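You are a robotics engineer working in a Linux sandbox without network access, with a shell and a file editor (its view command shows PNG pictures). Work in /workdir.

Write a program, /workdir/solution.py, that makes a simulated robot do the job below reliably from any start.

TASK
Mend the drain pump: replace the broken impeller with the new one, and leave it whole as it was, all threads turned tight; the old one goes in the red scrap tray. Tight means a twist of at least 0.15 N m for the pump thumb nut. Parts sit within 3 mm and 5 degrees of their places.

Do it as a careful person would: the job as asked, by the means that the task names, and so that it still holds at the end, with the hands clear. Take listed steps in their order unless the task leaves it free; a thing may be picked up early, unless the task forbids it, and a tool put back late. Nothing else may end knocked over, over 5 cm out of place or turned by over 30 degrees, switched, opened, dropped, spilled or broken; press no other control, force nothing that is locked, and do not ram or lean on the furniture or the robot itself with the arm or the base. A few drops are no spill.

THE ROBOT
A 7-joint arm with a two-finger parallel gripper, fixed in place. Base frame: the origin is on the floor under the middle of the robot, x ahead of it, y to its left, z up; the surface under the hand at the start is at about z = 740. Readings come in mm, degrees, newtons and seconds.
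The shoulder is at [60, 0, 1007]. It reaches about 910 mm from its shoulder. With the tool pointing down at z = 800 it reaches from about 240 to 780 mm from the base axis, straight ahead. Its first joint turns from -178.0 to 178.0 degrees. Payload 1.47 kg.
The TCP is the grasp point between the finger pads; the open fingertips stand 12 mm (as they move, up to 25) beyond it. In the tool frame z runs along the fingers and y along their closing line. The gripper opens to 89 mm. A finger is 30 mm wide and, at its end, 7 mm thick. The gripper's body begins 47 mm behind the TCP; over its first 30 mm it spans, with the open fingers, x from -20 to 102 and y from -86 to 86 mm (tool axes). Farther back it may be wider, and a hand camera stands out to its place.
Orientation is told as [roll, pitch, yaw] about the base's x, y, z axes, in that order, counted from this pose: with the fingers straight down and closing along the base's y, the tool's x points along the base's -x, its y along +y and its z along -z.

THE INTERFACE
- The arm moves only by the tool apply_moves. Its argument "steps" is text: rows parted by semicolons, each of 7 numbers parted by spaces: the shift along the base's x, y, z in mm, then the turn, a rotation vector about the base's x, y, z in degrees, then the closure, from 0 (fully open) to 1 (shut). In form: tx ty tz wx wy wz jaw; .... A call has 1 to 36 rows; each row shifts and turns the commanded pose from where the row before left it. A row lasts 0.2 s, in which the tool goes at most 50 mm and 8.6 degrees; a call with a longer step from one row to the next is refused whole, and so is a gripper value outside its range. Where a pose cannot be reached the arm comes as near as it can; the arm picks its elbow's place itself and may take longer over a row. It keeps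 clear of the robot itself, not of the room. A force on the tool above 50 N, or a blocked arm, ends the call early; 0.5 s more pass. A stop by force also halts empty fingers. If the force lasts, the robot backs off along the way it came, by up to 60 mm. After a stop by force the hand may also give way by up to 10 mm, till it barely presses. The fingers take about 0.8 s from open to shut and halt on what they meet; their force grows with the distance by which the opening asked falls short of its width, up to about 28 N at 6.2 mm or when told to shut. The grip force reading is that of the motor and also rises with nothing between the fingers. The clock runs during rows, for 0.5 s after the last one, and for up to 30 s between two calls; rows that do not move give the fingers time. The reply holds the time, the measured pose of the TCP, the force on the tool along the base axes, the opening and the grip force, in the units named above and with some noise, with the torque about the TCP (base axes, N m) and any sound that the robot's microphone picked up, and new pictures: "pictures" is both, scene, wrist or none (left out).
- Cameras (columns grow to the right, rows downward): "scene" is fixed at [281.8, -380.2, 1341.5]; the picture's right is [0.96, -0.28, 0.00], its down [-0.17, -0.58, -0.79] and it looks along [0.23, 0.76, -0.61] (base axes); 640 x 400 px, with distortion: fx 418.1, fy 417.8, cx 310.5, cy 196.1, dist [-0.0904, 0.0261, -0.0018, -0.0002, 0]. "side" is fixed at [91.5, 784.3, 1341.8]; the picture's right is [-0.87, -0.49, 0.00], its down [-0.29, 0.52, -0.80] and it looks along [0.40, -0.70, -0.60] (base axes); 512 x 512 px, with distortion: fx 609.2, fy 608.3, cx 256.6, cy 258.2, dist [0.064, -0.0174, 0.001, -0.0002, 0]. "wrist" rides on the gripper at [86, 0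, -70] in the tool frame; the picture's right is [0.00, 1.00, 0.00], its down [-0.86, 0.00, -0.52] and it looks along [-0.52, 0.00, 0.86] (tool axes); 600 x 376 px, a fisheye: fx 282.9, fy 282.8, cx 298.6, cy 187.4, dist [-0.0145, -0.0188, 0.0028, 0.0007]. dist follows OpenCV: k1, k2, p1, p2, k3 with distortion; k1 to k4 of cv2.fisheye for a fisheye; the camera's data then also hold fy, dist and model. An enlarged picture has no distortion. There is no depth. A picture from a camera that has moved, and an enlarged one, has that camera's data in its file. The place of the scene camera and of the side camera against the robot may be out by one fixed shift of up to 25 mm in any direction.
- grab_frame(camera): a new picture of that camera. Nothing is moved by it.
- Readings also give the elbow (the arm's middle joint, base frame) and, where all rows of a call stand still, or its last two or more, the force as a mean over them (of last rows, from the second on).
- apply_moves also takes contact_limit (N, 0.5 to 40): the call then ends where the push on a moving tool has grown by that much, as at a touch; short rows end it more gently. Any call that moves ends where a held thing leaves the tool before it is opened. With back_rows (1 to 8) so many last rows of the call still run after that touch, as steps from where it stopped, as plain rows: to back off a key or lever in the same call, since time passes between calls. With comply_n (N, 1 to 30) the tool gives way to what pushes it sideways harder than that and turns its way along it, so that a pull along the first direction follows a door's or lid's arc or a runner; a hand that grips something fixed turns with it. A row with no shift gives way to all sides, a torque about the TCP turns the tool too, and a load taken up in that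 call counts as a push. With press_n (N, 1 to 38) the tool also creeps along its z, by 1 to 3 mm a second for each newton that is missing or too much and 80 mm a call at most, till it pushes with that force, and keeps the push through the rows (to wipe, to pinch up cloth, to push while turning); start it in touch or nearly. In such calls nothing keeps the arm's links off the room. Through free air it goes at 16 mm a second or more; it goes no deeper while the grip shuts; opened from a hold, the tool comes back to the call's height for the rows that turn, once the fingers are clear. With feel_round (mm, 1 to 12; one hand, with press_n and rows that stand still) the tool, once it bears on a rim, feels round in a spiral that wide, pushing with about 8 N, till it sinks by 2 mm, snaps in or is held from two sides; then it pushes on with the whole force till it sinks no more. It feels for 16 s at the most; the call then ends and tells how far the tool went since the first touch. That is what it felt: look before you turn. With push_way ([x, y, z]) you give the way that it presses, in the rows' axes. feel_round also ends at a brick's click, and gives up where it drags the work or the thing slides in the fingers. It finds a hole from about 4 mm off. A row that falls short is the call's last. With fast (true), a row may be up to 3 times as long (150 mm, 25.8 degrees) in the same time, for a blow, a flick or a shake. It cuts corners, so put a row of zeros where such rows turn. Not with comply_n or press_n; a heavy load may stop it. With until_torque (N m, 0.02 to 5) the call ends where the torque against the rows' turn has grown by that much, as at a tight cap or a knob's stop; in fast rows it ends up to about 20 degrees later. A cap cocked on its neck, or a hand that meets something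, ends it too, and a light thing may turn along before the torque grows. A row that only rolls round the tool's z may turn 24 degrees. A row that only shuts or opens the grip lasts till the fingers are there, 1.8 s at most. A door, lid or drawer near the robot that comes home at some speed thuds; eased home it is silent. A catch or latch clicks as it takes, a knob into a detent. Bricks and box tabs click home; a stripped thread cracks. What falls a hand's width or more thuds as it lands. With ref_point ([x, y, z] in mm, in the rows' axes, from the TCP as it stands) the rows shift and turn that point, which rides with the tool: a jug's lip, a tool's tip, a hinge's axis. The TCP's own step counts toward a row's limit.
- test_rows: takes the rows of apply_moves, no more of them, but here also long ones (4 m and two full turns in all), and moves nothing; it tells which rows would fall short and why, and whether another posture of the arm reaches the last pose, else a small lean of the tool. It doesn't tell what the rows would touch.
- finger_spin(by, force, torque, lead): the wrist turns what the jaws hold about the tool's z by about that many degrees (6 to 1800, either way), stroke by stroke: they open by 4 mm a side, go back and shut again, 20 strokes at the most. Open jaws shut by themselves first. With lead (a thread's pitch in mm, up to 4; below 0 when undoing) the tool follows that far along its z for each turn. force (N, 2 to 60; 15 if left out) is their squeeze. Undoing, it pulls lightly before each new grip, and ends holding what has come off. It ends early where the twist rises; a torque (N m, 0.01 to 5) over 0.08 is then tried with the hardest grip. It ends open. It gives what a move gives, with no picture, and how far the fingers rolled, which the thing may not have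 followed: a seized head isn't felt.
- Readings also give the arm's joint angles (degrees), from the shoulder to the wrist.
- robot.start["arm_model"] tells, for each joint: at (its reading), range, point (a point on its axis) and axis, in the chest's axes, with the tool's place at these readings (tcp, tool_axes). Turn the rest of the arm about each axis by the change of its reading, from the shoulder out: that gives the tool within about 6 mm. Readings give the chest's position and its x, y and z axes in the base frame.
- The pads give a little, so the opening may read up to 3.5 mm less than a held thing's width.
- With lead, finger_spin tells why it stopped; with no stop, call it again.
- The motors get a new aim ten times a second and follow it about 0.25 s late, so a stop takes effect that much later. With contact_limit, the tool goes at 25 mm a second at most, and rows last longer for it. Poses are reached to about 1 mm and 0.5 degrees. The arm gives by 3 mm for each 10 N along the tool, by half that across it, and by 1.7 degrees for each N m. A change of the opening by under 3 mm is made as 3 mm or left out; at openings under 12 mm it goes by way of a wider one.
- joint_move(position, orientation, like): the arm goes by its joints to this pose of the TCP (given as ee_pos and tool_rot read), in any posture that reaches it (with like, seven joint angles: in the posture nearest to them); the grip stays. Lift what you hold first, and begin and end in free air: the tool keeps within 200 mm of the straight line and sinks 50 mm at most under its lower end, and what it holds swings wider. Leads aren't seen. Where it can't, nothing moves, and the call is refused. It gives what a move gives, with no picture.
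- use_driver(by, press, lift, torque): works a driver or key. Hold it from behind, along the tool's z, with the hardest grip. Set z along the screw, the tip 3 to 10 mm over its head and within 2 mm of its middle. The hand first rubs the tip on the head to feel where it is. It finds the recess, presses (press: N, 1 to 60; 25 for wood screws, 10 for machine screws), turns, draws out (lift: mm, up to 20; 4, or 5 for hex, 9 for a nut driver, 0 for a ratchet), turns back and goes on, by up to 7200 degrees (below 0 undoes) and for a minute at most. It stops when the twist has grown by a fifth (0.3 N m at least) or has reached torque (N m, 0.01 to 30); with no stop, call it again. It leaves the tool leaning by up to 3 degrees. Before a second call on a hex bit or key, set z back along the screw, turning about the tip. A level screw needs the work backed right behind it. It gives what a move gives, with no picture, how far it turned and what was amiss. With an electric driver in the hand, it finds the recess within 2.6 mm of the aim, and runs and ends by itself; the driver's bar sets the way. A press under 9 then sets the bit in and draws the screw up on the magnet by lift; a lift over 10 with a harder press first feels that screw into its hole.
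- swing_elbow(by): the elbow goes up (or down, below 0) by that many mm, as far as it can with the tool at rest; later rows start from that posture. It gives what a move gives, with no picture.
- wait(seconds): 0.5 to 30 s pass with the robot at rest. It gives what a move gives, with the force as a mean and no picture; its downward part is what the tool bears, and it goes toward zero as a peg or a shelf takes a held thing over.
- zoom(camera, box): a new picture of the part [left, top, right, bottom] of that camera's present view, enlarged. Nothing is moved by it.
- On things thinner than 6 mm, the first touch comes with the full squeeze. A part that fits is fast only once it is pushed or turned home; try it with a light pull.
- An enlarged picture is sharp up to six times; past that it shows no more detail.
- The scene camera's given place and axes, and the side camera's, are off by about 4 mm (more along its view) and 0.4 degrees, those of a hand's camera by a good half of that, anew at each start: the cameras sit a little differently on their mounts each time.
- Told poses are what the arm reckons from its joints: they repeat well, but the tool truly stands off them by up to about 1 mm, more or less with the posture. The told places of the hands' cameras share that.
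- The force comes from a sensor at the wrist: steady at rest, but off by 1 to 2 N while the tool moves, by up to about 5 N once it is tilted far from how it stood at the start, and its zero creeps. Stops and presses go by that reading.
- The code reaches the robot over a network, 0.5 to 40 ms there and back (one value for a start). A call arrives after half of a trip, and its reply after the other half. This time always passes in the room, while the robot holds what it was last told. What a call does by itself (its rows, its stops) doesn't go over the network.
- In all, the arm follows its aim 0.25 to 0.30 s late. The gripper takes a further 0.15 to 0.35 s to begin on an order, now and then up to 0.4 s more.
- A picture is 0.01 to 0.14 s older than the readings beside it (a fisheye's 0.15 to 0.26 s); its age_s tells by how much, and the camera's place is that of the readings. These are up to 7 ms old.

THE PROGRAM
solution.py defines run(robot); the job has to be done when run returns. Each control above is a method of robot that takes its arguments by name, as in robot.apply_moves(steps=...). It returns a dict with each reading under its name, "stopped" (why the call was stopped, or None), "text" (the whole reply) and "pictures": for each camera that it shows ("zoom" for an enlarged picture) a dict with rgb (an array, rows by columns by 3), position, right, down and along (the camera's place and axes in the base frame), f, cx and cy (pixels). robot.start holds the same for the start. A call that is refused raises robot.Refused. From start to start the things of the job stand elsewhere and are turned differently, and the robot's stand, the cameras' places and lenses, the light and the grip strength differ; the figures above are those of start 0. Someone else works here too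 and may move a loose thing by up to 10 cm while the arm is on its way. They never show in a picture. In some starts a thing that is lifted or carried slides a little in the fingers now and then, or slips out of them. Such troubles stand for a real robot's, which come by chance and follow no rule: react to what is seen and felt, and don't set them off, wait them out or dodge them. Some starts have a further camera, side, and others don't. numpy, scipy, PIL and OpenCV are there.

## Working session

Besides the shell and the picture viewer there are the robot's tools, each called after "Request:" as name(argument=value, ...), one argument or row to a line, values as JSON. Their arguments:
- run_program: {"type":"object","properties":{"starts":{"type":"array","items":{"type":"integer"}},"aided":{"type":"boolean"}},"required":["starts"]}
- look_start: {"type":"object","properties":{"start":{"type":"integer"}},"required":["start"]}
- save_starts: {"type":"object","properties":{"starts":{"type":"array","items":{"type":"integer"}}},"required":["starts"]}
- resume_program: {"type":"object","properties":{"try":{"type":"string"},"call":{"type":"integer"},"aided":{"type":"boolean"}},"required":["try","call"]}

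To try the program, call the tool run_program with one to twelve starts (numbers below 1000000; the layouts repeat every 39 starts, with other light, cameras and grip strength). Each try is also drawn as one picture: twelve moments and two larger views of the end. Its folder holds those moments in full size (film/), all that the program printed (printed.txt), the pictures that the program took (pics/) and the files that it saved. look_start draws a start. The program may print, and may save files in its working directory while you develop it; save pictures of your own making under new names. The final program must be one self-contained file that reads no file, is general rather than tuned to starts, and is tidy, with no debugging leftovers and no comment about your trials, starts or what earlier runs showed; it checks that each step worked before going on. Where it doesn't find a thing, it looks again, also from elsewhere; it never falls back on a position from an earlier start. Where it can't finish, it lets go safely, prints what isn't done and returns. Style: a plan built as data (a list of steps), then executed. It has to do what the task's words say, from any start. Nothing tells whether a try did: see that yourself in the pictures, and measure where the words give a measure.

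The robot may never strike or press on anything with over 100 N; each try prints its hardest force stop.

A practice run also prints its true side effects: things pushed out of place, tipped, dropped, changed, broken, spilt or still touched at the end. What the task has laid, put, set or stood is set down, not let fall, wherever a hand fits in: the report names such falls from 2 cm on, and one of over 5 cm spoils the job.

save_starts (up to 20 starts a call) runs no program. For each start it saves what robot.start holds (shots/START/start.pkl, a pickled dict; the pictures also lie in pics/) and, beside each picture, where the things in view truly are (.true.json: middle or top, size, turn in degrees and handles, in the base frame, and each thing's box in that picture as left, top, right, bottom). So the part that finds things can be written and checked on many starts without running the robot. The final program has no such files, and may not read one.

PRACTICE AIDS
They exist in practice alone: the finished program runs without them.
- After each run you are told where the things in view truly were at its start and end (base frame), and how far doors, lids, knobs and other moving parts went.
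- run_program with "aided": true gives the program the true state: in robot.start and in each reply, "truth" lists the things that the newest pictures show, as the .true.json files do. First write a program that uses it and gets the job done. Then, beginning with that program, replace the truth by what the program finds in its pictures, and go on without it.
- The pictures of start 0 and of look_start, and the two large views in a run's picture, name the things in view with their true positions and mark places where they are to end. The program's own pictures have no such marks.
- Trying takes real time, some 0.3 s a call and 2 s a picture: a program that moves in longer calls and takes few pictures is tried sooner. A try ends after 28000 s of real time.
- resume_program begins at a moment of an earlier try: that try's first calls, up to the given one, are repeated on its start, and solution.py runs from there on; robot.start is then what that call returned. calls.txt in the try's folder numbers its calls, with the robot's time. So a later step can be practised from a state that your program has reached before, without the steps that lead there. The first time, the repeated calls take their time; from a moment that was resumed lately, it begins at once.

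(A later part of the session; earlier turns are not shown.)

Request:
run_program(
  starts=[107,108,110,111,112,113,114,115,116,117,118,119],
  aided=true,
)

```text
start 107: the program ran to its end; ended at 951 s after 621 calls; force stops 0; side effects: none; picture: runs/031_start107/film.png
truly, at the start (base frame, mm): pump motor middle [548.0, 381.0, 797.0], turned -125.0 degrees; pump housing middle [538.0, 388.0, 818.0], turned -125.0 degrees; pump cover middle [548.0, 381.0, 851.0], turned -125.0 degrees; new impeller middle [626.0, 612.0, 755.0], turned 56.0 degrees; pump thumb nut middle [577.0, 422.0, 850.0], turned -125.0 degrees; pump thumb nut middle [519.0, 340.0, 850.0], turned -125.0 degrees; red scrap tray top [554.0, 194.0, 744.0], turned -94.0 degrees
truly, at the end (base frame, mm): pump motor middle [546.0, 378.0, 797.0], turned -127.0 degrees; pump housing middle [536.0, 386.0, 818.0], turned -127.0 degrees; pump cover middle [547.0, 378.0, 851.0], turned -126.0 degrees; new impeller middle [546.0, 378.0, 819.0], turned 53.0 degrees; pump thumb nut middle [576.0, 418.0, 850.0], turned -145.0 degrees; pump thumb nut middle [517.0, 338.0, 850.0], turned 92.0 degrees; broken impeller middle [551.0, 197.0, 755.0], turned -126.0 degrees; red scrap tray top [554.0, 194.0, 744.0], turned -94.0 degrees; red scrap tray middle [554.0, 194.0, 747.0], turned -94.0 degrees
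The pump is mended.

start 108: the program ran to its end; ended at 975 s after 641 calls; force stops 0; side effects: none; picture: runs/031_start108/film.png
truly, at the start (base frame, mm): pump motor middle [546.0, 295.0, 797.0], turned -60.0 degrees; pump housing middle [536.0, 288.0, 818.0], turned -60.0 degrees; pump cover middle [546.0, 295.0, 851.0], turned -60.0 degrees; new impeller middle [655.0, 565.0, 755.0], turned -6.0 degrees; pump thumb nut middle [521.0, 338.0, 850.0], turned -60.0 degrees; pump thumb nut middle [572.0, 252.0, 850.0], turned -60.0 degrees; red scrap tray top [629.0, 108.0, 744.0], turned -85.0 degrees; red scrap tray middle [629.0, 108.0, 747.0], turned -85.0 degrees
truly, at the end (base frame, mm): pump motor middle [544.0, 293.0, 797.0], turned -60.0 degrees; pump housing middle [534.0, 287.0, 818.0], turned -60.0 degrees; pump cover middle [545.0, 293.0, 851.0], turned -60.0 degrees; new impeller middle [544.0, 293.0, 819.0], turned -60.0 degrees; pump thumb nut middle [519.0, 336.0, 850.0], turned 67.0 degrees; pump thumb nut middle [569.0, 250.0, 850.0], turned -19.0 degrees; broken impeller middle [628.0, 111.0, 755.0], turned -60.0 degrees; red scrap tray top [629.0, 108.0, 744.0], turned -85.0 degrees; red scrap tray middle [629.0, 108.0, 747.0], turned -85.0 degrees; leaflet middle [868.0, 296.0, 873.0], turned -92.0 degrees
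The pump is mended.

start 110: the program ran to its end; ended at 968 s after 627 calls; force stops 0; side effects: none; picture: runs/031_start110/film.png
truly, at the start (base frame, mm): pump motor middle [493.0, 247.0, 797.0], turned -124.0 degrees; pump housing middle [483.0, 254.0, 818.0], turned -124.0 degrees; pump cover middle [493.0, 247.0, 851.0], turned -124.0 degrees; new impeller middle [597.0, 505.0, 755.0], turned 93.0 degrees; pump thumb nut middle [521.0, 288.0, 850.0], turned -124.0 degrees; pump thumb nut middle [465.0, 205.0, 850.0], turned -124.0 degrees; red scrap tray top [543.0, 42.0, 744.0], turned -75.0 degrees; red scrap tray middle [543.0, 42.0, 747.0], turned -75.0 degrees
truly, at the end (base frame, mm): pump motor middle [493.0, 247.0, 797.0], turned -125.0 degrees; pump housing middle [483.0, 254.0, 818.0], turned -125.0 degrees; pump cover middle [493.0, 247.0, 851.0], turned -125.0 degrees; new impeller middle [493.0, 247.0, 819.0], turned 55.0 degrees; pump thumb nut middle [521.0, 288.0, 850.0], turned 94.0 degrees; pump thumb nut middle [464.0, 206.0, 850.0], turned -142.0 degrees; broken impeller middle [543.0, 44.0, 755.0], turned -124.0 degrees; red scrap tray top [543.0, 42.0, 744.0], turned -75.0 degrees; red scrap tray middle [543.0, 42.0, 747.0], turned -75.0 degrees; leaflet middle [850.0, 208.0, 873.0], turned -91.0 degrees
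The pump is mended.

start 111: the program ran to its end; ended at 973 s after 630 calls; force stops 0; side effects: none; picture: runs/031_start111/film.png
truly, at the start (base frame, mm): pump motor middle [546.0, 324.0, 797.0], turned -95.0 degrees; pump housing middle [533.0, 325.0, 818.0], turned -95.0 degrees; pump cover middle [546.0, 324.0, 851.0], turned -95.0 degrees; new impeller middle [419.0, 507.0, 755.0], turned 11.0 degrees; pump thumb nut middle [551.0, 374.0, 850.0], turned -95.0 degrees; pump thumb nut middle [541.0, 274.0, 850.0], turned -95.0 degrees; red scrap tray top [434.0, 130.0, 744.0], turned -100.0 degrees; parts tray middle [411.0, 577.0, 747.0], turned -90.0 degrees; red scrap tray middle [434.0, 130.0, 747.0], turned -100.0 degrees
truly, at the end (base frame, mm): pump motor middle [546.0, 325.0, 797.0], turned -95.0 degrees; pump housing middle [534.0, 326.0, 818.0], turned -95.0 degrees; pump cover middle [546.0, 325.0, 851.0], turned -95.0 degrees; new impeller middle [546.0, 325.0, 819.0], turned 85.0 degrees; pump thumb nut middle [551.0, 375.0, 850.0], turned -116.0 degrees; pump thumb nut middle [542.0, 275.0, 850.0], turned -143.0 degrees; broken impeller middle [437.0, 132.0, 755.0], turned -95.0 degrees; red scrap tray top [434.0, 130.0, 744.0], turned -100.0 degrees; red scrap tray middle [434.0, 130.0, 747.0], turned -100.0 degrees; leaflet middle [736.0, 359.0, 873.0], turned -89.0 degrees
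The pump is mended.

start 112: the program ran to its end; ended at 979 s after 632 calls; force stops 0; side effects: none; picture: runs/031_start112/film.png
truly, at the start (base frame, mm): pump motor middle [530.0, 348.0, 797.0], turned -55.0 degrees; pump housing middle [520.0, 340.0, 818.0], turned -55.0 degrees; pump cover middle [530.0, 348.0, 851.0], turned -55.0 degrees; new impeller middle [642.0, 592.0, 755.0], turned 71.0 degrees; pump thumb nut middle [502.0, 388.0, 850.0], turned -55.0 degrees; pump thumb nut middle [559.0, 307.0, 850.0], turned -55.0 degrees; red scrap tray top [632.0, 124.0, 744.0], turned -75.0 degrees
truly, at the end (base frame, mm): pump motor middle [529.0, 347.0, 797.0], turned -54.0 degrees; pump housing middle [519.0, 340.0, 818.0], turned -54.0 degrees; pump cover middle [530.0, 347.0, 851.0], turned -54.0 degrees; new impeller middle [529.0, 347.0, 819.0], turned -54.0 degrees; pump thumb nut middle [499.0, 387.0, 850.0], turned 72.0 degrees; pump thumb nut middle [558.0, 306.0, 850.0], turned -10.0 degrees; broken impeller middle [630.0, 126.0, 755.0], turned -55.0 degrees; red scrap tray top [632.0, 124.0, 744.0], turned -75.0 degrees; red scrap tray middle [632.0, 124.0, 747.0], turned -75.0 degrees; leaflet middle [864.0, 342.0, 873.0], turned -83.0 degrees
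The pump is mended.

start 113: the program ran to its end; ended at 950 s after 631 calls; force stops 0; side effects: none; picture: runs/031_start113/film.png
truly, at the start (base frame, mm): pump motor middle [493.0, 255.0, 797.0], turned -62.0 degrees; pump housing middle [482.0, 249.0, 818.0], turned -62.0 degrees; pump cover middle [493.0, 255.0, 851.0], turned -62.0 degrees; new impeller middle [632.0, 515.0, 755.0], turned 8.0 degrees; pump thumb nut middle [469.0, 299.0, 850.0], turned -62.0 degrees; pump thumb nut middle [516.0, 211.0, 850.0], turned -62.0 degrees; red scrap tray top [621.0, 22.0, 744.0], turned -83.0 degrees; red scrap tray middle [621.0, 22.0, 747.0], turned -83.0 degrees
truly, at the end (base frame, mm): pump motor middle [492.0, 254.0, 797.0], turned -62.0 degrees; pump housing middle [481.0, 248.0, 818.0], turned -62.0 degrees; pump cover middle [493.0, 254.0, 851.0], turned -62.0 degrees; new impeller middle [492.0, 254.0, 819.0], turned -63.0 degrees; pump thumb nut middle [469.0, 298.0, 850.0], turned -78.0 degrees; pump thumb nut middle [515.0, 210.0, 850.0], turned -14.0 degrees; broken impeller middle [620.0, 19.0, 755.0], turned -62.0 degrees; red scrap tray top [621.0, 22.0, 744.0], turned -83.0 degrees; red scrap tray middle [621.0, 22.0, 747.0], turned -83.0 degrees; leaflet middle [860.0, 228.0, 873.0], turned -92.0 degrees
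The pump is mended.

start 114: the program ran to its end; ended at 1024 s after 642 calls; force stops 0; side effects: none; picture: runs/031_start114/film.png
truly, at the start (base frame, mm): pump motor middle [615.0, 212.0, 797.0], turned -88.0 degrees; pump housing middle [603.0, 212.0, 818.0], turned -88.0 degrees; pump cover middle [615.0, 212.0, 851.0], turned -88.0 degrees; new impeller middle [593.0, 520.0, 755.0], turned 135.0 degrees; pump thumb nut middle [613.0, 262.0, 850.0], turned -88.0 degrees; pump thumb nut middle [617.0, 162.0, 850.0], turned -88.0 degrees; red scrap tray top [524.0, -19.0, 744.0], turned -120.0 degrees; red scrap tray middle [524.0, -19.0, 747.0], turned -120.0 degrees
truly, at the end (base frame, mm): pump motor middle [615.0, 212.0, 797.0], turned -87.0 degrees; pump housing middle [602.0, 211.0, 818.0], turned -87.0 degrees; pump cover middle [616.0, 213.0, 851.0], turned -87.0 degrees; new impeller middle [615.0, 212.0, 819.0], turned -87.0 degrees; pump thumb nut middle [612.0, 262.0, 850.0], turned -131.0 degrees; pump thumb nut middle [617.0, 162.0, 850.0], turned -132.0 degrees; broken impeller middle [524.0, -17.0, 755.0], turned -87.0 degrees; red scrap tray top [524.0, -19.0, 744.0], turned -120.0 degrees; red scrap tray middle [524.0, -19.0, 747.0], turned -120.0 degrees
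The pump is mended.

start 115: the program ran to its end; ended at 697 s after 428 calls; force stops 1, the hardest at 58 N; side effects: none; picture: runs/031_start115/film.png
truly, at the start (base frame, mm): pump motor middle [511.0, 317.0, 797.0], turned -90.0 degrees; pump housing middle [499.0, 317.0, 818.0], turned -90.0 degrees; pump cover middle [511.0, 317.0, 851.0], turned -90.0 degrees; new impeller middle [556.0, 542.0, 755.0], turned -148.0 degrees; pump thumb nut middle [511.0, 367.0, 850.0], turned -90.0 degrees; pump thumb nut middle [511.0, 267.0, 850.0], turned -90.0 degrees; red scrap tray top [518.0, 145.0, 744.0], turned -87.0 degrees; red scrap tray middle [518.0, 145.0, 747.0], turned -87.0 degrees
truly, at the end (base frame, mm): 
Stopped: the hand did not get to [512. 369. 897.]. Not done: put the first nut on; screw the first nut down; put the second nut on; screw the second nut down; tighten the first nut; tighten the second nut; see that the old impeller has stayed in the scrap tray.

start 116: the program ran to its end; ended at 944 s after 606 calls; force stops 0; side effects: none; picture: runs/031_start116/film.png
truly, at the start (base frame, mm): pump motor middle [401.0, 273.0, 797.0], turned -81.0 degrees; pump housing middle [389.0, 271.0, 818.0], turned -81.0 degrees; pump cover middle [401.0, 273.0, 851.0], turned -81.0 degrees; new impeller middle [456.0, 518.0, 755.0], turned 175.0 degrees; pump thumb nut middle [393.0, 323.0, 850.0], turned -81.0 degrees; pump thumb nut middle [410.0, 224.0, 850.0], turned -81.0 degrees; red scrap tray top [485.0, 53.0, 744.0], turned -69.0 degrees; leaflet middle [750.0, 236.0, 873.0], turned -88.0 degrees; red scrap tray middle [485.0, 53.0, 747.0], turned -69.0 degrees
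truly, at the end (base frame, mm): pump motor middle [402.0, 273.0, 797.0], turned -81.0 degrees; pump housing middle [390.0, 271.0, 818.0], turned -81.0 degrees; pump cover middle [403.0, 273.0, 851.0], turned -81.0 degrees; new impeller middle [402.0, 273.0, 819.0], turned 100.0 degrees; pump thumb nut middle [394.0, 322.0, 850.0], turned -96.0 degrees; pump thumb nut middle [410.0, 224.0, 850.0], turned -124.0 degrees; broken impeller middle [488.0, 57.0, 755.0], turned -80.0 degrees; red scrap tray top [485.0, 53.0, 744.0], turned -69.0 degrees; red scrap tray middle [485.0, 53.0, 747.0], turned -69.0 degrees; leaflet middle [750.0, 236.0, 873.0], turned -88.0 degrees
The pump is mended.

start 117: the program ran to its end; ended at 989 s after 622 calls; force stops 0; side effects: none; picture: runs/031_start117/film.png
truly, at the start (base frame, mm): pump motor middle [523.0, 233.0, 797.0], turned -46.0 degrees; pump housing middle [514.0, 224.0, 818.0], turned -46.0 degrees; pump cover middle [523.0, 233.0, 851.0], turned -46.0 degrees; new impeller middle [449.0, 479.0, 755.0], turned 124.0 degrees; pump thumb nut middle [488.0, 269.0, 850.0], turned -46.0 degrees; pump thumb nut middle [558.0, 197.0, 850.0], turned -46.0 degrees; red scrap tray top [466.0, 45.0, 744.0], turned -84.0 degrees; red scrap tray middle [466.0, 45.0, 747.0], turned -84.0 degrees; leaflet middle [737.0, 191.0, 873.0], turned -89.0 degrees
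truly, at the end (base frame, mm): pump motor middle [523.0, 232.0, 797.0], turned -46.0 degrees; pump housing middle [514.0, 223.0, 818.0], turned -46.0 degrees; pump cover middle [524.0, 232.0, 851.0], turned -46.0 degrees; new impeller middle [523.0, 232.0, 819.0], turned 133.0 degrees; pump thumb nut middle [488.0, 269.0, 850.0], turned -6.0 degrees; pump thumb nut middle [557.0, 196.0, 850.0], turned 169.0 degrees; broken impeller middle [470.0, 45.0, 755.0], turned -46.0 degrees; red scrap tray top [466.0, 45.0, 744.0], turned -84.0 degrees; red scrap tray middle [466.0, 45.0, 747.0], turned -84.0 degrees; leaflet middle [737.0, 191.0, 873.0], turned -89.0 degrees
The pump is mended.

start 118: the program ran to its end; ended at 1011 s after 634 calls; force stops 0; side effects: none; picture: runs/031_start118/film.png
truly, at the start (base frame, mm): pump motor middle [590.0, 324.0, 797.0], turned -86.0 degrees; pump housing middle [578.0, 323.0, 818.0], turned -86.0 degrees; pump cover middle [590.0, 324.0, 851.0], turned -86.0 degrees; new impeller middle [627.0, 560.0, 755.0], turned 49.0 degrees; pump thumb nut middle [586.0, 374.0, 850.0], turned -86.0 degrees; pump thumb nut middle [594.0, 274.0, 850.0], turned -86.0 degrees; red scrap tray top [682.0, 147.0, 744.0], turned -96.0 degrees
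truly, at the end (base frame, mm): pump motor middle [588.0, 321.0, 797.0], turned -86.0 degrees; pump housing middle [576.0, 319.0, 818.0], turned -86.0 degrees; pump cover middle [589.0, 320.0, 851.0], turned -86.0 degrees; new impeller middle [588.0, 321.0, 819.0], turned 4.0 degrees; pump thumb nut middle [584.0, 370.0, 850.0], turned 111.0 degrees; pump thumb nut middle [592.0, 271.0, 850.0], turned -127.0 degrees; broken impeller middle [685.0, 151.0, 755.0], turned -166.0 degrees; red scrap tray top [682.0, 147.0, 744.0], turned -96.0 degrees; red scrap tray middle [682.0, 147.0, 747.0], turned -96.0 degrees; leaflet middle [871.0, 342.0, 873.0], turned -90.0 degrees
The pump is mended.

start 119: the program ran to its end; ended at 1048 s after 677 calls; force stops 0; side effects: none; picture: runs/031_start119/film.png
truly, at the start (base frame, mm): pump motor middle [527.0, 365.0, 797.0], turned -139.0 degrees; pump housing middle [519.0, 375.0, 818.0], turned -139.0 degrees; pump cover middle [527.0, 366.0, 851.0], turned -139.0 degrees; new impeller middle [600.0, 654.0, 755.0], turned -34.0 degrees; pump thumb nut middle [565.0, 399.0, 850.0], turned -139.0 degrees; pump thumb nut middle [490.0, 332.0, 850.0], turned -139.0 degrees; red scrap tray top [543.0, 133.0, 744.0], turned -112.0 degrees; red scrap tray middle [543.0, 133.0, 747.0], turned -112.0 degrees
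truly, at the end (base frame, mm): pump motor middle [528.0, 366.0, 797.0], turned -138.0 degrees; pump housing middle [519.0, 375.0, 818.0], turned -138.0 degrees; pump cover middle [529.0, 365.0, 851.0], turned -138.0 degrees; new impeller middle [528.0, 366.0, 819.0], turned -49.0 degrees; pump thumb nut middle [566.0, 399.0, 850.0], turned -150.0 degrees; pump thumb nut middle [491.0, 333.0, 850.0], turned 36.0 degrees; broken impeller middle [548.0, 139.0, 755.0], turned -150.0 degrees; red scrap tray top [544.0, 134.0, 744.0], turned -112.0 degrees; red scrap tray middle [544.0, 134.0, 747.0], turned -112.0 degrees; leaflet middle [853.0, 309.0, 873.0], turned -93.0 degrees
The pump is mended.
```

```bash
cd /workdir && python3 dev/stats.py 031 | cut -c1-220; n=$(grep -n "# put_on \['first nut" runs/031_start115/log.txt | cut -d: -f1); tail -n +$n runs/031_start115/log.txt | sed -E 's/ T \[[^]]*\]//; s/PIC (v[0-9]+) [a-z]+ mot[^ ]* [^ ]* [^ ]* /\1 /' | cut -c1-260 | head -40
```

```text
031_start107 pop-9 snap16 T T
031_start108 pop-7 new:feel snap26 T T
031_start110 pop-10 new:feel snap18 second:feel T T
031_start111 pop-9 snap28 T T
031_start112 pop-6 snap26 T t? T
031_start113 pop-8 snap28 T T
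031_start114 pop-7 snap27 first:feel T T
031_start115 pop-6 snap29 first:feel first:NOTSEEN
031_start116 pop-8 snap14 second:feel T T
031_start117 pop-7 snap28 second:feel T t? T
031_start118 pop-6 new:feel snap27 cover:feel T T
031_start119 pop-9 snap31 T t? T
# put_on ['first nut']
# pick ['first nut']
# look_near ['first nut']
  t576.1 1x [0.0, 0.0, 5.0, 0.0, 0.0, 0.0] j0.52  -> [511.9, 318.5, 908.1] [0.0, 0.0, -89.9] F [0.6, 0.7, -0.8] op 42.8 j [4, 23, 36, 102, -15, 60, -45] 
  t576.9 swing_elbow {'by': 12} -> [511.6, 318.7, 908.6] [0.1, 0.0, -89.9] F [1.0, 0.5, -0.4] op 42.8 j [4, 22, 36, 102, -15, 60, -45] 
  t579.3 9x [59.0, 88.6, 12.0, 15.3, -7.9, -50.8] j0.52  -> [570.6, 407.5, 920.5] [0.2, 15.5, -141.3] F [1.09, 0.66, -0.21] op 42.8 j [18, 29, 25, 93, -17, 46, 10] 
  v045 hou(500,318,818 y-90 t0) cov(512,318,851 y-90 t0) new(511,318,819 y-180 t0) nut(594,425,750 y86 t0) nut(617,234,750 y-124 t0) bro(517,145,755 y-90 t0)
    search n=2 [594.46 425.57 740.9 ] -90.01 [0. 0.] score 1.00
  t584.0 1x [0.0, 0.0, 0.0, 0.0, 0.0, 0.0] j0.55  -> [570.6, 407.3, 920.6] [-0.2, 15.7, -141.4] F [1.02, 0.51, -0.24] op 39.7 j [18, 29, 25, 93, -17, 45, 10] 
  t585.4 3x [23.7, 18.3, -12.1, -8.8, 13.0, -8.5] j0.55  -> [594.1, 425.9, 908.2] [-0.1, -0.1, -150.1] F [0.0, 0.6, -0.2] op 39.7 j [28, 51, 21, 54, -16, 78, 15] 
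  t586.9 5x [0.0, 0.0, -109.1, 0.0, 0.0, 0.0] j0.55  -> [593.7, 426.3, 799.1] [-0.1, 0.0, -150.1] F [0.78, 0.75, -0.69] op 39.7 j [27, 56, 19, 63, -18, 64, 17] 
  v046 hou(500,318,818 y-90 t0) cov(512,318,851 y-90 t0) new(511,318,819 y-180 t0) nut(594,425,750 y86 t0) nut(617,234,750 y-124 t0) bro(517,145,755 y-90 t0)
    search n=2 [594.41 425.8  740.87] -90.01 [0. 0.] score 1.00
    fit n=2 views=2 [594.4  425.64 740.76] -90.01 score 1.00
  t588.3 2x [0.1, -0.1, -6.2, -0.0, -0.0, 0.0] j0.55  -> [594.2, 425.9, 793.6] [-0.1, 0.0, -150.1] F [0.3, 0.9, -0.5] op 39.7 j [27, 56, 19, 64, -18, 63, 17] 
  t590.3 7x [0.0, -0.1, -20.2, -0.0, -0.0, 0.0] j0.55 {'contact_limit': 5.0} -> [594.3, 425.7, 772.0] [-0.1, 0.0, -150.1] F [0.7, 0.4, -0.2] op 39.7 j [26, 58, 21, 64, -20, 61, 18] 
  t591.4 1x [0.0, 0.0, 0.0, 0.0, 0.0, 0.0] j1.00  -> [594.3, 425.7, 773.4] [-0.1, 0.0, -150.1] F [0.65, 0.38, -0.19] op 23.9 j [26, 58, 21, 64, -20, 61, 18] 
  t592.5 3x [0.0, 0.0, 0.0, 0.0, 0.0, 0.0] j1.00  -> [594.3, 425.7, 773.4] [-0.1, 0.0, -150.1] F [0.72, 0.27, -0.03] op 23.9 j [26, 58, 21, 64, -20, 61, 18] 
    GRIP [ -0.06   0.   -32.64] 60.09 [0.1 0. ] None
# set_on ['first nut']
# carry []
  t593.9 4x [0.0, 0.0, 15.0, 0.0, 0.0, 0.0] j1.00 {'contact_limit': 10.0} -> [594.2, 425.5, 787.9] [-0.1, 0.0, -150.1] F [0.8, 0.5, -0.8] op 23.9 j [26, 57, 21, 64, -20, 63, 18] 
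  t597.1 13x [-82.7, -57.0, 109.8, 0.0, 0.0, 29.8] j1.00  -> [512.0, 369.2, 897.4] [-0.2, -0.1, -120.4] F [1.0, 0.8, -0.7] op 23.9 j [14, 29, 31, 94, -16, 62, -10] 
# measure_grip []
  v047 hou(500,318,818 y-90 t0) cov(512,318,851 y-90 t0) new(511,318,819 y-180 t0) nut(512,369,875 y115 t0) nut(617,234,750 y-124 t0) bro(517,145,755 y-90 t0)
    search n=2 [512.04 369.36 864.43] -120.4 [0.09 0.18] score 1.00
    search n=2 [509.92 365.9  861.3 ] -120.4 [-1.56  1.14] score 0.92
    GRIP [ -0.21   0.07 -32.97] 60.09 [0.1  0.09] True
# measure_pump []
  v048 hou(500,318,818 y-90 t0) cov(512,318,851 y-90 t0) new(511,318,819 y-180 t0) nut(512,369,875 y115 t0) nut(617,234,750 y-124 t0) bro(517,145,755 y-90 t0)
    fit n=10 views=1 [511.65 318.54 740.1 ] -90.18 score 0.87
    PUMP [511.65 318.54 740.1 ] -90.18 True 
# measure_stud ['first nut']
  v049 hou(500,318,818 y-90 t0) cov(512,318,851 y-90 t0) new(511,318,819 y-180 t0) nut(512,369,875 y115 t0) nut(617,234,750 y-124 t0) bro(517,145,755 y-90 t0)
    fit n=1 views=1 [511.93 368.65 740.1 ] -90.18 score 0.91
    PUMP [511.77 318.65 740.1 ] -90.18 None 
  t599.0 3x [0.1, -0.2, -6.4, -0.1, 0.0, 0.0] j1.00  -> [512.3, 369.2, 891.3] [-0.2, -0.1, -120.4] F [1.0, 0.5, -0.8] op 23.9 j [14, 29, 31, 95, -17, 61, -10] 
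  t600.9 14x [-0.1, -0.2, -20.1, -0.0, -0.0, 0.0] j1.00 {'contact_limit': 5.0} -> [512.3, 369.1, 887.1] [-0.2, -0.1, -120.4] F [0.9, 0.3, -1.1] op 23.9 j [14, 30, 31, 95, -17, 60, -10] ['stopped in row 7: the force on the tool changed by as much a']
  t618.6 10x [0.0, 0.0, 0.0, 0.0, 0.0, 0.0] j1.00 {'press_n': 6, 'feel_round': 3} -> [506.3, 367.2, 877.8] [-0.3, -0.2, -118.8] F [0.58, 0.16, 4.45] op 23.5 j [14, 29, 31, 97, -17, 59, -11] ['the tool went since the first touch: [-5.8, -1.6, -1.2]']
    -> set_on True
```

View /workdir/runs/031_start115/film.png

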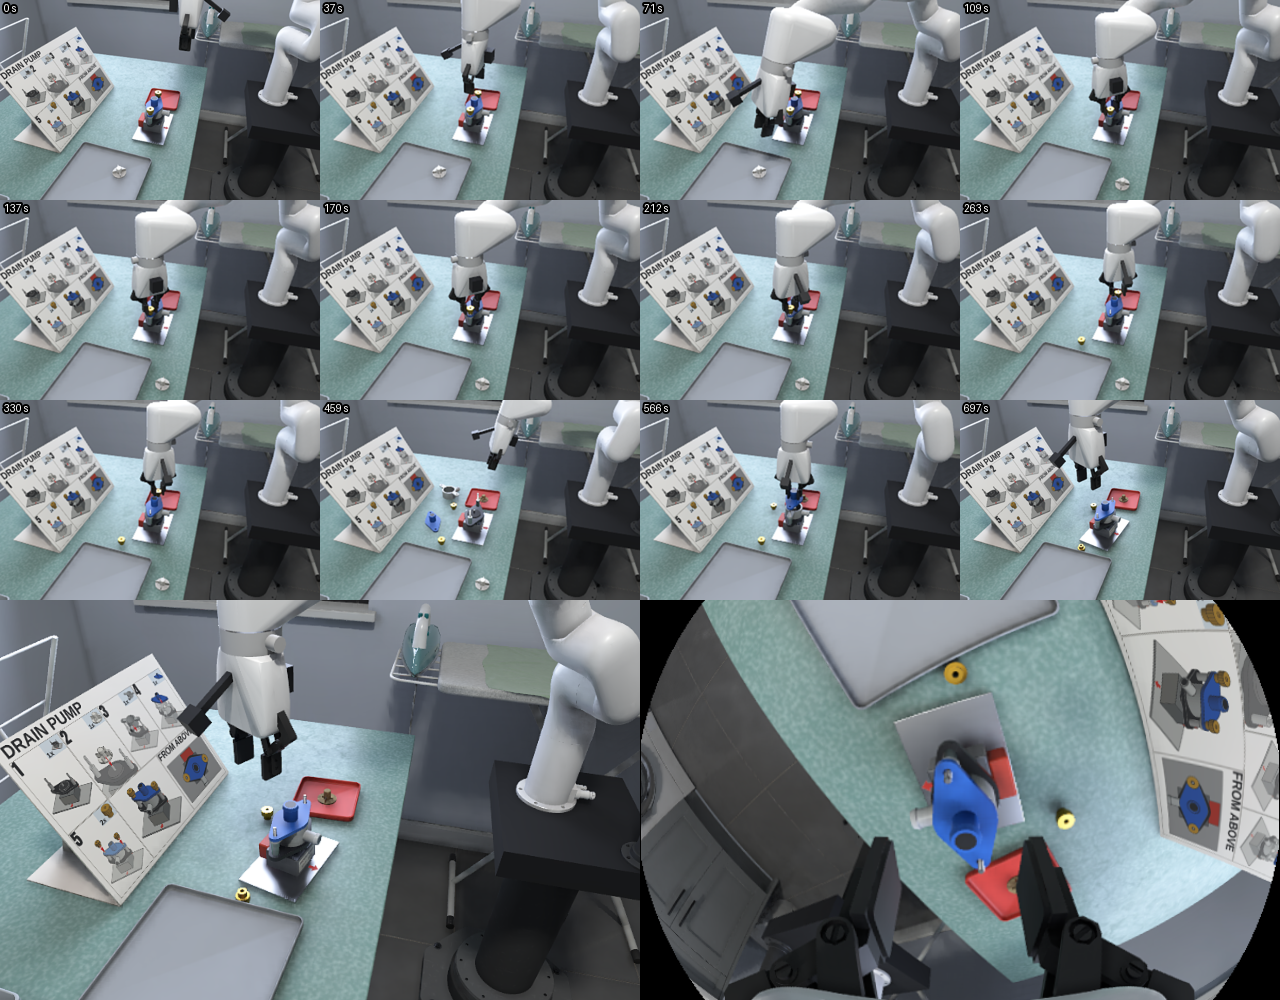

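```bash
cd /workdir && n=$(grep -n "# put_on \['first nut" runs/031_start115/log.txt | cut -d: -f1); tail -n +$((n+40)) runs/031_start115/log.txt | sed -E 's/ T \[[^]]*\]//; s/ j \[[^]]*\]//; s/(new|bro|hou)\([^)]*\) ?//g; s/nut\(617[^)]*\)//' | cut -c1-230 | head -60; grep -h "feel_round" runs/02[4-9]*/log.txt runs/03*/log.txt | sed -E 's/.*-> \[[^,]*, [^,]*, ([0-9.]*)\].* F (\[[^]]*\]).*op ([0-9.]+) j \[[^]]*\]/\1 \2 \3/; s/the tool went since the first touch//' | cut -c1-130
```

```text
# release ['first nut']
  t620.2 1x [0.0, 0.0, 0.0, 0.0, 0.0, 0.0] j0.55  -> [506.2, 367.2, 877.8] [-0.3, -0.2, -118.7] F [0.71, 0.62, -0.2] op 39.7 
  t621.9 6x [0.2, 0.0, 25.1, 0.0, 0.0, 0.0] j0.55 {'contact_limit': 8.0} -> [510.2, 368.0, 901.3] [0.1, 0.2, -118.8] F [0.6, 0.8, -0.5] op 39.7 
# sits_on_pump ['first nut']
  PIC v050 zoom mot(508,316,797 y-87 t0) cov(509,317,851 y-87 t0) nut(506,366,856 y112 t0)  
    search n=2 [513.92 370.69 838.99] -90.18 [0. 0.] score 0.60
    search n=2 [509.9  370.72 844.1 ] -90.18 [0. 0.] score 0.50
  t623.4 1x [0.0, 0.0, 6.7, 0.0, 0.0, 0.0] j0.55  -> [509.9, 367.9, 907.3] [0.1, 0.2, -118.8] F [0.7, 0.5, -0.7] op 39.7 
  t624.2 swing_elbow {'by': 12} -> [510.0, 368.2, 907.2] [0.1, 0.1, -118.8] F [0.9, 0.6, -0.4] op 39.7 
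  t627.0 11x [1.7, 0.6, 9.1, -0.0, 0.3, -72.0] j0.55  -> [511.8, 368.9, 916.2] [-0.1, 0.1, 169.3] F [0.8, 0.74, -0.48] op 39.7 
  PIC v051 zoom mot(508,316,797 y-87 t0) cov(509,317,851 y-87 t0) nut(506,366,856 y112 t0)  
    search n=2 [513.99 370.66 838.12] -90.2 [0. 0.] score 0.54
    search n=2 [513.93 366.68 845.96] -90.17 [0. 0.] score 0.56
  t631.3 15x [0.0, -0.1, 0.2, -0.0, 0.0, 100.0] j0.55  -> [511.9, 369.0, 916.7] [0.1, 0.0, -91.1] F [1.18, 0.53, -0.57] op 39.7 
  PIC v052 zoom mot(508,316,797 y-87 t0) cov(509,317,851 y-87 t0) nut(506,366,856 y112 t0)  
    search n=2 [509.76 370.67 840.4 ] -90.2 [0. 0.] score 0.52
    search n=2 [509.92 370.71 844.45] -90.19 [0. 0.] score 0.40
    -> sits_on_pump False
# pick ['first nut']
# look_near ['first nut']
  t633.2 swing_elbow {'by': 12} -> [511.8, 369.4, 916.6] [-0.1, 0.0, -91.1] F [0.9, 0.6, -0.6] op 39.7 
  t635.6 9x [-28.8, -20.5, 3.0, 15.2, -7.8, -49.0] j0.55  -> [483.2, 349.1, 919.2] [0.0, 15.6, -140.7] F [0.81, 0.91, -0.63] op 39.7 
  PIC v053 zoom mot(508,316,797 y-87 t0) cov(509,317,851 y-87 t0) nut(506,366,856 y112 t0)  
    search n=2 [486.38 342.92 741.95] -58.71 [0. 0.] score 0.39
  t639.8 5x [57.2, -69.7, 0.2, 0.0, -0.0, -9.3] j0.55  -> [541.0, 279.0, 919.2] [-0.1, 15.5, -149.8] F [1.25, 0.49, -0.56] op 39.7 
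  PIC v054 zoom mot(508,316,797 y-87 t0) cov(509,317,851 y-87 t0) nut(506,366,856 y112 t0)  
    search n=2 [504.21 383.73 741.94] -58.71 [0. 0.] score 0.24
    search n=2 [451.77 397.43 741.48] -58.71 [0. 0.] score 0.38
  t645.1 7x [-114.6, 138.9, 0.2, 0.1, -0.0, 18.6] j0.55  -> [425.9, 418.2, 920.0] [0.0, 15.5, -131.4] F [0.7, 0.77, -0.49] op 39.7 
  PIC v055 zoom mot(508,316,797 y-87 t0) cov(509,317,851 y-87 t0) nut(506,366,856 y112 t0)  
  t657.6 4x [36.1, -46.5, 0.0, 0.0, -0.0, -6.0] j0.55  -> [462.3, 371.8, 919.8] [-0.4, 15.8, -137.2] F [1.05, 0.42, -0.62] op 39.7 
  PIC v056 zoom mot(508,316,797 y-87 t0) cov(509,317,851 y-87 t0) nut(506,366,856 y112 t0)  
    ANYWAY first nut [504. 367. 858.] -> [505.3 366.5 856.6] tilt 2 az 36 score 0.91 ev 247
  PIC v057 zoom mot(508,316,797 y-87 t0) cov(509,317,851 y-87 t0) nut(506,366,856 y112 t0)  
    search n=2 [505.29 366.25 846.4 ] 58.15 [-0.86  0.98] score 1.00
    fit n=2 views=4 [505.33 366.16 846.13] 58.15 score 0.91
  t676.5 1x [0.0, 0.0, 0.0, 0.0, 0.0, 0.0] j0.55  -> [462.3, 371.9, 919.7] [-0.4, 15.7, -137.2] F [0.81, 0.72, -0.68] op 39.7 
  t677.6 3x [43.2, -5.3, -11.9, -12.3, 10.1, 15.2] j0.55  -> [505.9, 366.1, 908.1] [0.0, 0.0, -121.8] F [0.9, 1.3, -0.5] op 39.7 
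  t678.8 3x [0.0, 0.0, -3.9, 0.0, 0.0, 0.0] j0.55  -> [505.6, 365.6, 903.6] [0.0, 0.0, -121.9] F [0.85, 0.81, -0.27] op 39.3 
  PIC v058 zoom mot(508,316,797 y-87 t0) cov(509,317,851 y-87 t0) nut(506,366,856 y112 t0)  
    search n=2 [505.94 366.87 846.35] 58.15 [0. 0.] score 1.00
    fit n=2 views=4 [505.73 366.66 846.05] 58.15 score 0.96
  t680.3 2x [0.3, 0.6, -5.9, 0.0, 0.0, 0.0] j0.55  -> [505.7, 367.0, 898.0] [0.1, 0.0, -121.9] F [0.9, 0.6, -0.2] op 39.3 
  t682.2 7x [0.0, -0.1, -20.0, 0.0, 0.0, 0.0] j0.55 {'contact_limit': 5.0} -> [505.8, 367.3, 877.0] [0.0, 0.0, -121.9] F [0.8, 0.7, -0.4] op 39.3 
  t683.5 1x [0.0, 0.0, 0.0, 0.0, 0.0, 0.0] j1.00  -> [506.0, 367.1, 878.1] [0.1, 0.0, -121.9] F [1.07, 0.55, -0.34] op 23.5 
  t684.7 3x [0.0, 0.0, 0.0, 0.0, 0.0, 0.0] j1.00  -> [506.0, 367.1, 878.1] [0.1, 0.0, -121.9] F [1.73, 0.19, -0.13] op 23.5 
    GRIP [  0.52   0.   -32.05] -179.95 [-0.1  0. ] None
# set_on ['first nut']
# carry []
  t686.0 4x [0.0, 0.0, 15.0, 0.0, 0.0, 0.0] j1.00 {'contact_limit': 10.0} -> [504.5, 367.1, 878.2] [0.0, -0.3, -121.8] F [-0.2, -0.7, -3.1] op 23.5 ['stopped in row 4: the force on the tool changed by as much a']
  t687.8 6x [6.4, 2.3, 18.9, -0.1, -0.1, 1.6] j1.00  -> [513.7, 374.2, 905.7] [0.0, 0.9, -119.8] F [3.6, 6.3, -3.9] op 23.9 
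# carry []
  t690.0 13x [82.1, 57.4, -101.1, 0.0, 0.0, 0.0] j1.00  -> [563.8, 407.3, 865.3] [-0.4, 0.6, -120.0] F [-0.4, -0.2, 1.7] op 23.1 ['stops so far: 1, the hardest at 58 N', 'stopped in row 9: the force on the tool passed its limit at
  t691.1 36x [0.0, 0.0, -71.6, 0.0, 0.0, 0.0] j1.00 {'contact_limit': 3.5} -> [563.8, 407.2, 865.3] [-0.4, 0.5, -120.0] F [0.4, 0.3, 0.0] op 23.1 ['stops so far: 1, the hardest at 58 N', 'stopped in row 3: the force on the tool ch
# release ['first nut']
  t692.7 1x [0.0, 0.0, 0.0, 0.0, 0.0, 0.0] j0.55  -> [563.8, 407.2, 865.2] [-0.4, 0.5, -120.0] F [0.68, 0.49, -0.69] op 39.3 ['stops so far: 1, the hardest at 58 N']
  t694.5 6x [0.0, -0.3, 26.0, 0.0, 0.0, 0.0] j0.55 {'contact_limit': 8.0} -> [563.0, 407.5, 891.1] [-0.4, 0.6, -120.0] F [0.8, 0.9, -0.1] op 39.3 ['stops so far: 1, the hardest at 58 N']
  t695.8 1x [0.0, 0.0, 0.0, 0.0, 0.0, 0.0] j0.42  -> [563.0, 407.5, 891.0] [-0.4, 0.6, -120.0] F [0.81, 0.82, -0.12] op 51.2 ['stops so far: 1, the hardest at 58 N']
  t697.1 3x [0.0, 0.0, 98.8, 0.0, 0.0, 0.0] j0.42  -> [562.6, 407.2, 990.3] [-0.3, 0.7, -120.0] F [0.7, 0.6, 0.0] op 51.2 ['stops so far: 1, the hardest at 58 N']
847.2 [-1.11, -1.02, 4.1] 14.8 [': [-0.2, -0.1, -10.4]', 'stopped in row 10: it sank and bears again, or is held from ']
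877.3 [-2.43, -0.76, 3.62] 24.1 [': [-0.7, -0.3, -8.7]', 'stopped in row 10: it sank and bears again, or is held from ']
877.0 [-0.76, -1.2, 4.53] 23.8 [': [-3.5, 0.7, -0.3]', 'stopped in row 10: it sank and bears again, or is held from ']
877.1 [-0.3, 0.73, 4.23] 23.1 [': [-0.8, -0.3, 0.0]', 'stopped in row 10: it sank and bears again, or is held from ']
877.1 [-0.27, 0.58, 4.59] 24.1 [': [-2.5, -1.7, -0.6]', 'stopped in row 10: it sank and bears again, or is held from ']
847.3 [-0.34, -0.52, 3.69] 14.9 [': [-0.9, 0.0, -10.4]', 'stopped in row 10: it sank and bears again, or is held from ']
878.2 [-1.62, -2.12, 3.44] 23.9 [': [-1.0, -1.0, -8.6]', 'stopped in row 10: it sank and bears again, or is held from ']
846.8 [-1.79, -0.78, 4.46] 14.8 [': [0.2, -0.3, -10.6]', 'stopped in row 10: it sank and bears again, or is held from ']
876.8 [-1.55, 0.13, 4.93] 23.6 [': [-2.2, 0.3, -9.4]', 'stopped in row 10: it sank and bears again, or is held from ']
847.7 [-1.25, -0.76, 4.04] 14.8 [': [-0.1, -0.5, -10.5]', 'stopped in row 10: it sank and bears again, or is held from ']
878.0 [-1.95, -0.82, 3.37] 23.9 [': [-0.7, -0.3, -8.6]', 'stopped in row 10: it sank and bears again, or is held from ']
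841.3 [-0.65, 0.21, 2.02] 58.0 [': [-1.0, -0.3, -26.6]', 'stopped in row 10: it sank and bears again, or is held from ']
877.2 [0.01, -0.47, 4.72] 23.6 [': [-4.6, 0.5, -0.4]', 'stopped in row 10: it sank and bears again, or is held from ']
848.4 [-1.36, -0.33, 4.63] 14.8 [': [-1.0, -1.1, 0.2]', 'stopped in row 10: it sank and bears again, or is held from ']
848.1 [-0.35, -1.02, 4.77] 14.7 [': [-0.6, -1.4, 0.2]', 'stopped in row 10: it sank and bears again, or is held from ']
879.0 [-0.52, -0.46, 4.37] 23.7 [': [-0.2, -0.2, -0.1]', 'stopped in row 10: it sank and bears again, or is held from ']
876.3 [-1.02, -0.02, 4.11] 23.6 [': [-2.6, -1.9, -9.1]', 'stopped in row 10: it sank and bears again, or is held from ']
847.6 [-0.71, -0.88, 3.45] 14.8 [': [0.2, -0.6, -10.3]', 'stopped in row 10: it sank and bears again, or is held from ']
847.7 [-1.17, -0.61, 4.66] 14.8 [': [-1.6, -1.0, 0.2]', 'stopped in row 10: it sank and bears again, or is held from ']
877.7 [-1.0, -0.29, 4.01] 23.0 [': [-2.1, -1.3, -9.3]', 'stopped in row 10: it sank and bears again, or is held from ']
848.5 [-0.77, -1.01, 4.76] 14.8 [': [-0.9, -1.5, -0.1]', 'stopped in row 10: it sank and bears again, or is held from ']
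848.5 [-1.19, -0.77, 3.71] 14.8 [': [-0.3, 0.4, -10.5]', 'stopped in row 10: it sank and bears again, or is held from ']
877.3 [-1.27, -0.31, 4.46] 24.0 [': [-2.2, -0.3, -0.2]', 'stopped in row 10: it sank and bears again, or is held from ']
877.4 [-1.55, -0.9, 3.5] 24.0 [': [-1.2, -0.6, -8.5]', 'stopped in row 10: it sank and bears again, or is held from ']
877.8 [-0.38, -0.59, 3.57] 23.9 [': [-1.6, -2.2, -9.5]', 'stopped in row 10: it sank and bears again, or is held from ']
847.8 [-2.71, 0.52, 3.68] 14.8 [': [-0.9, 0.4, -10.8]', 'stopped in row 10: it sank and bears again, or is held from ']
866.8 [-2.12, 0.35, 1.39] 26.3 [': [-0.2, -0.1, -20.4]', 'stopped in row 10: it sank and bears again, or is held from ']
847.2 [-1.11, -0.97, 3.91] 14.8 [': [-0.4, -0.4, -10.4]', 'stopped in row 10: it sank and bears again, or is held from ']
877.3 [0.21, -1.09, 3.73] 23.7 [': [-2.0, -0.4, -0.1]', 'stopped in row 10: it sank and bears again, or is held from ']
876.9 [-0.82, -0.48, 4.09] 23.9 [': [-2.5, -2.1, -0.1]', 'stopped in row 10: it sank and bears again, or is held from ']
847.3 [-1.11, -0.57, 3.72] 14.9 [': [0.0, -0.5, -10.3]', 'stopped in row 10: it sank and bears again, or is held from ']
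847.8 [-1.3, -0.75, 3.67] 14.8 [': [-0.3, -0.1, -10.6]', 'stopped in row 10: it sank and bears again, or is held from ']
877.2 [0.19, -0.23, 4.15] 23.9 [': [-0.9, -0.7, -0.1]', 'stopped in row 10: it sank and bears again, or is held from ']
877.9 [-0.91, -0.12, 4.19] 23.5 [': [-1.4, -0.3, -0.5]', 'stopped in row 10: it sank and bears again, or is held from ']
877.8 [0.58, 0.16, 4.45] 23.5 [': [-5.8, -1.6, -1.2]']
877.3 [-1.49, -0.88, 3.1] 23.8 [': [-1.4, -0.5, -8.4]', 'stopped in row 10: it sank and bears again, or is held from ']
877.5 [-0.65, -0.81, 4.27] 24.0 [': [-1.1, -1.4, -9.4]', 'stopped in row 10: it sank and bears again, or is held from ']
848.4 [-0.3, -0.46, 4.84] 14.8 [': [-3.2, -1.9, 0.2]', 'stopped in row 10: it sank and bears again, or is held from ']
867.3 [-0.3, 0.03, 3.36] 26.4 [': [-1.5, -1.0, -21.1]', 'stopped in row 10: it sank and bears again, or is held from ']
```

```bash
cd /workdir && grep -n -B2 -A1 "feel_round" runs/031_start115/calls.txt | cut -c1-150; cat > solution.py <<'EOF'
def run(robot):
    def go(rows, **k):
        r = robot.apply_moves(steps='; '.join(rows), **k)
        print(k, r['time'], r['ee_pos'], r['tool_rot'], r.get('mean force', r['contact_force']), r['stopped'])
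    print(robot.start['ee_pos'])
    go(['0 0 0 0 0 0 1'] * 10, press_n=8)
    go(['0 0 0 0 0 0 1'] * 3)
    go(['0 0 0 0 0 0 0.55'])
    go(['0 0 0 0 0 0 0.55'] * 3)
    go(['0 0 5 0 0 0 0.55'] * 5, contact_limit=8)
EOF
```

```text
(no output)
```

```bash
cd /workdir && grep -nE "\b(59[6-9]|60[0-9]|61[0-9])\.[0-9]" runs/031_start115/calls.txt | cut -c1-150 | head; head -3 runs/031_start115/calls.txt | cut -c1-150
```

```text
387:387 597.1 s apply_moves
388:388 597.1 s zoom
389:389 597.8 s zoom
390:390 597.9 s zoom
391:391 599.0 s apply_moves
392:392 600.9 s apply_moves
393:393 618.6 s apply_moves
1 0.1 s grab_frame
2 0.8 s apply_moves
3 6.4 s apply_moves
```

Request:
resume_program(
  try="031_start115",
  call=392,
  aided=true,
)

```text
start 115: the program ran to its end; ended at 609 s after 5 calls; force stops 0; side effects: none; picture: runs/032_start115/film.png
truly, at the start (base frame, mm): pump motor middle [511.0, 317.0, 797.0], turned -90.0 degrees; pump housing middle [499.0, 317.0, 818.0], turned -90.0 degrees; pump cover middle [511.0, 317.0, 851.0], turned -90.0 degrees; new impeller middle [556.0, 542.0, 755.0], turned -148.0 degrees; pump thumb nut middle [511.0, 367.0, 850.0], turned -90.0 degrees; pump thumb nut middle [511.0, 267.0, 850.0], turned -90.0 degrees; red scrap tray top [518.0, 145.0, 744.0], turned -87.0 degrees; red scrap tray middle [518.0, 145.0, 747.0], turned -87.0 degrees
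truly, at the end (base frame, mm): pump motor middle [511.0, 318.0, 797.0], turned -90.0 degrees; pump housing middle [500.0, 318.0, 818.0], turned -90.0 degrees; pump cover middle [512.0, 318.0, 851.0], turned -90.0 degrees; new impeller middle [511.0, 318.0, 819.0], turned 180.0 degrees; pump thumb nut middle [512.0, 368.0, 856.0], turned 114.0 degrees; pump thumb nut middle [617.0, 234.0, 750.0], turned -124.0 degrees; broken impeller middle [517.0, 145.0, 755.0], turned -90.0 degrees; red scrap tray top [518.0, 145.0, 744.0], turned -87.0 degrees; red scrap tray middle [518.0, 145.0, 747.0], turned -87.0 degrees; parts tray middle [599.0, 587.0, 747.0], turned -92.0 degrees; leaflet middle [857.0, 310.0, 873.0], turned -92.0 degrees
[512.3, 369.1, 887.0]
{'press_n': 8} 603.4 [512.2, 368.7, 879.2] [-0.2, 0.0, -120.3] [-2.11, -2.43, 5.29] None
{} 604.5 [512.2, 368.7, 879.2] [-0.2, 0.0, -120.3] [-2.64, -2.88, 6.69] None
{} 606.1 [512.2, 368.8, 879.2] [-0.2, 0.0, -120.3] [0.35, 0.22, -0.1] None
{} 607.2 [512.2, 368.7, 879.2] [-0.2, 0.0, -120.3] [0.44, 0.35, -0.16] None
{'contact_limit': 8} 608.8 [511.7, 368.9, 899.2] [-0.2, 0.0, -120.3] [0.8, 0.9, -0.3] None
```

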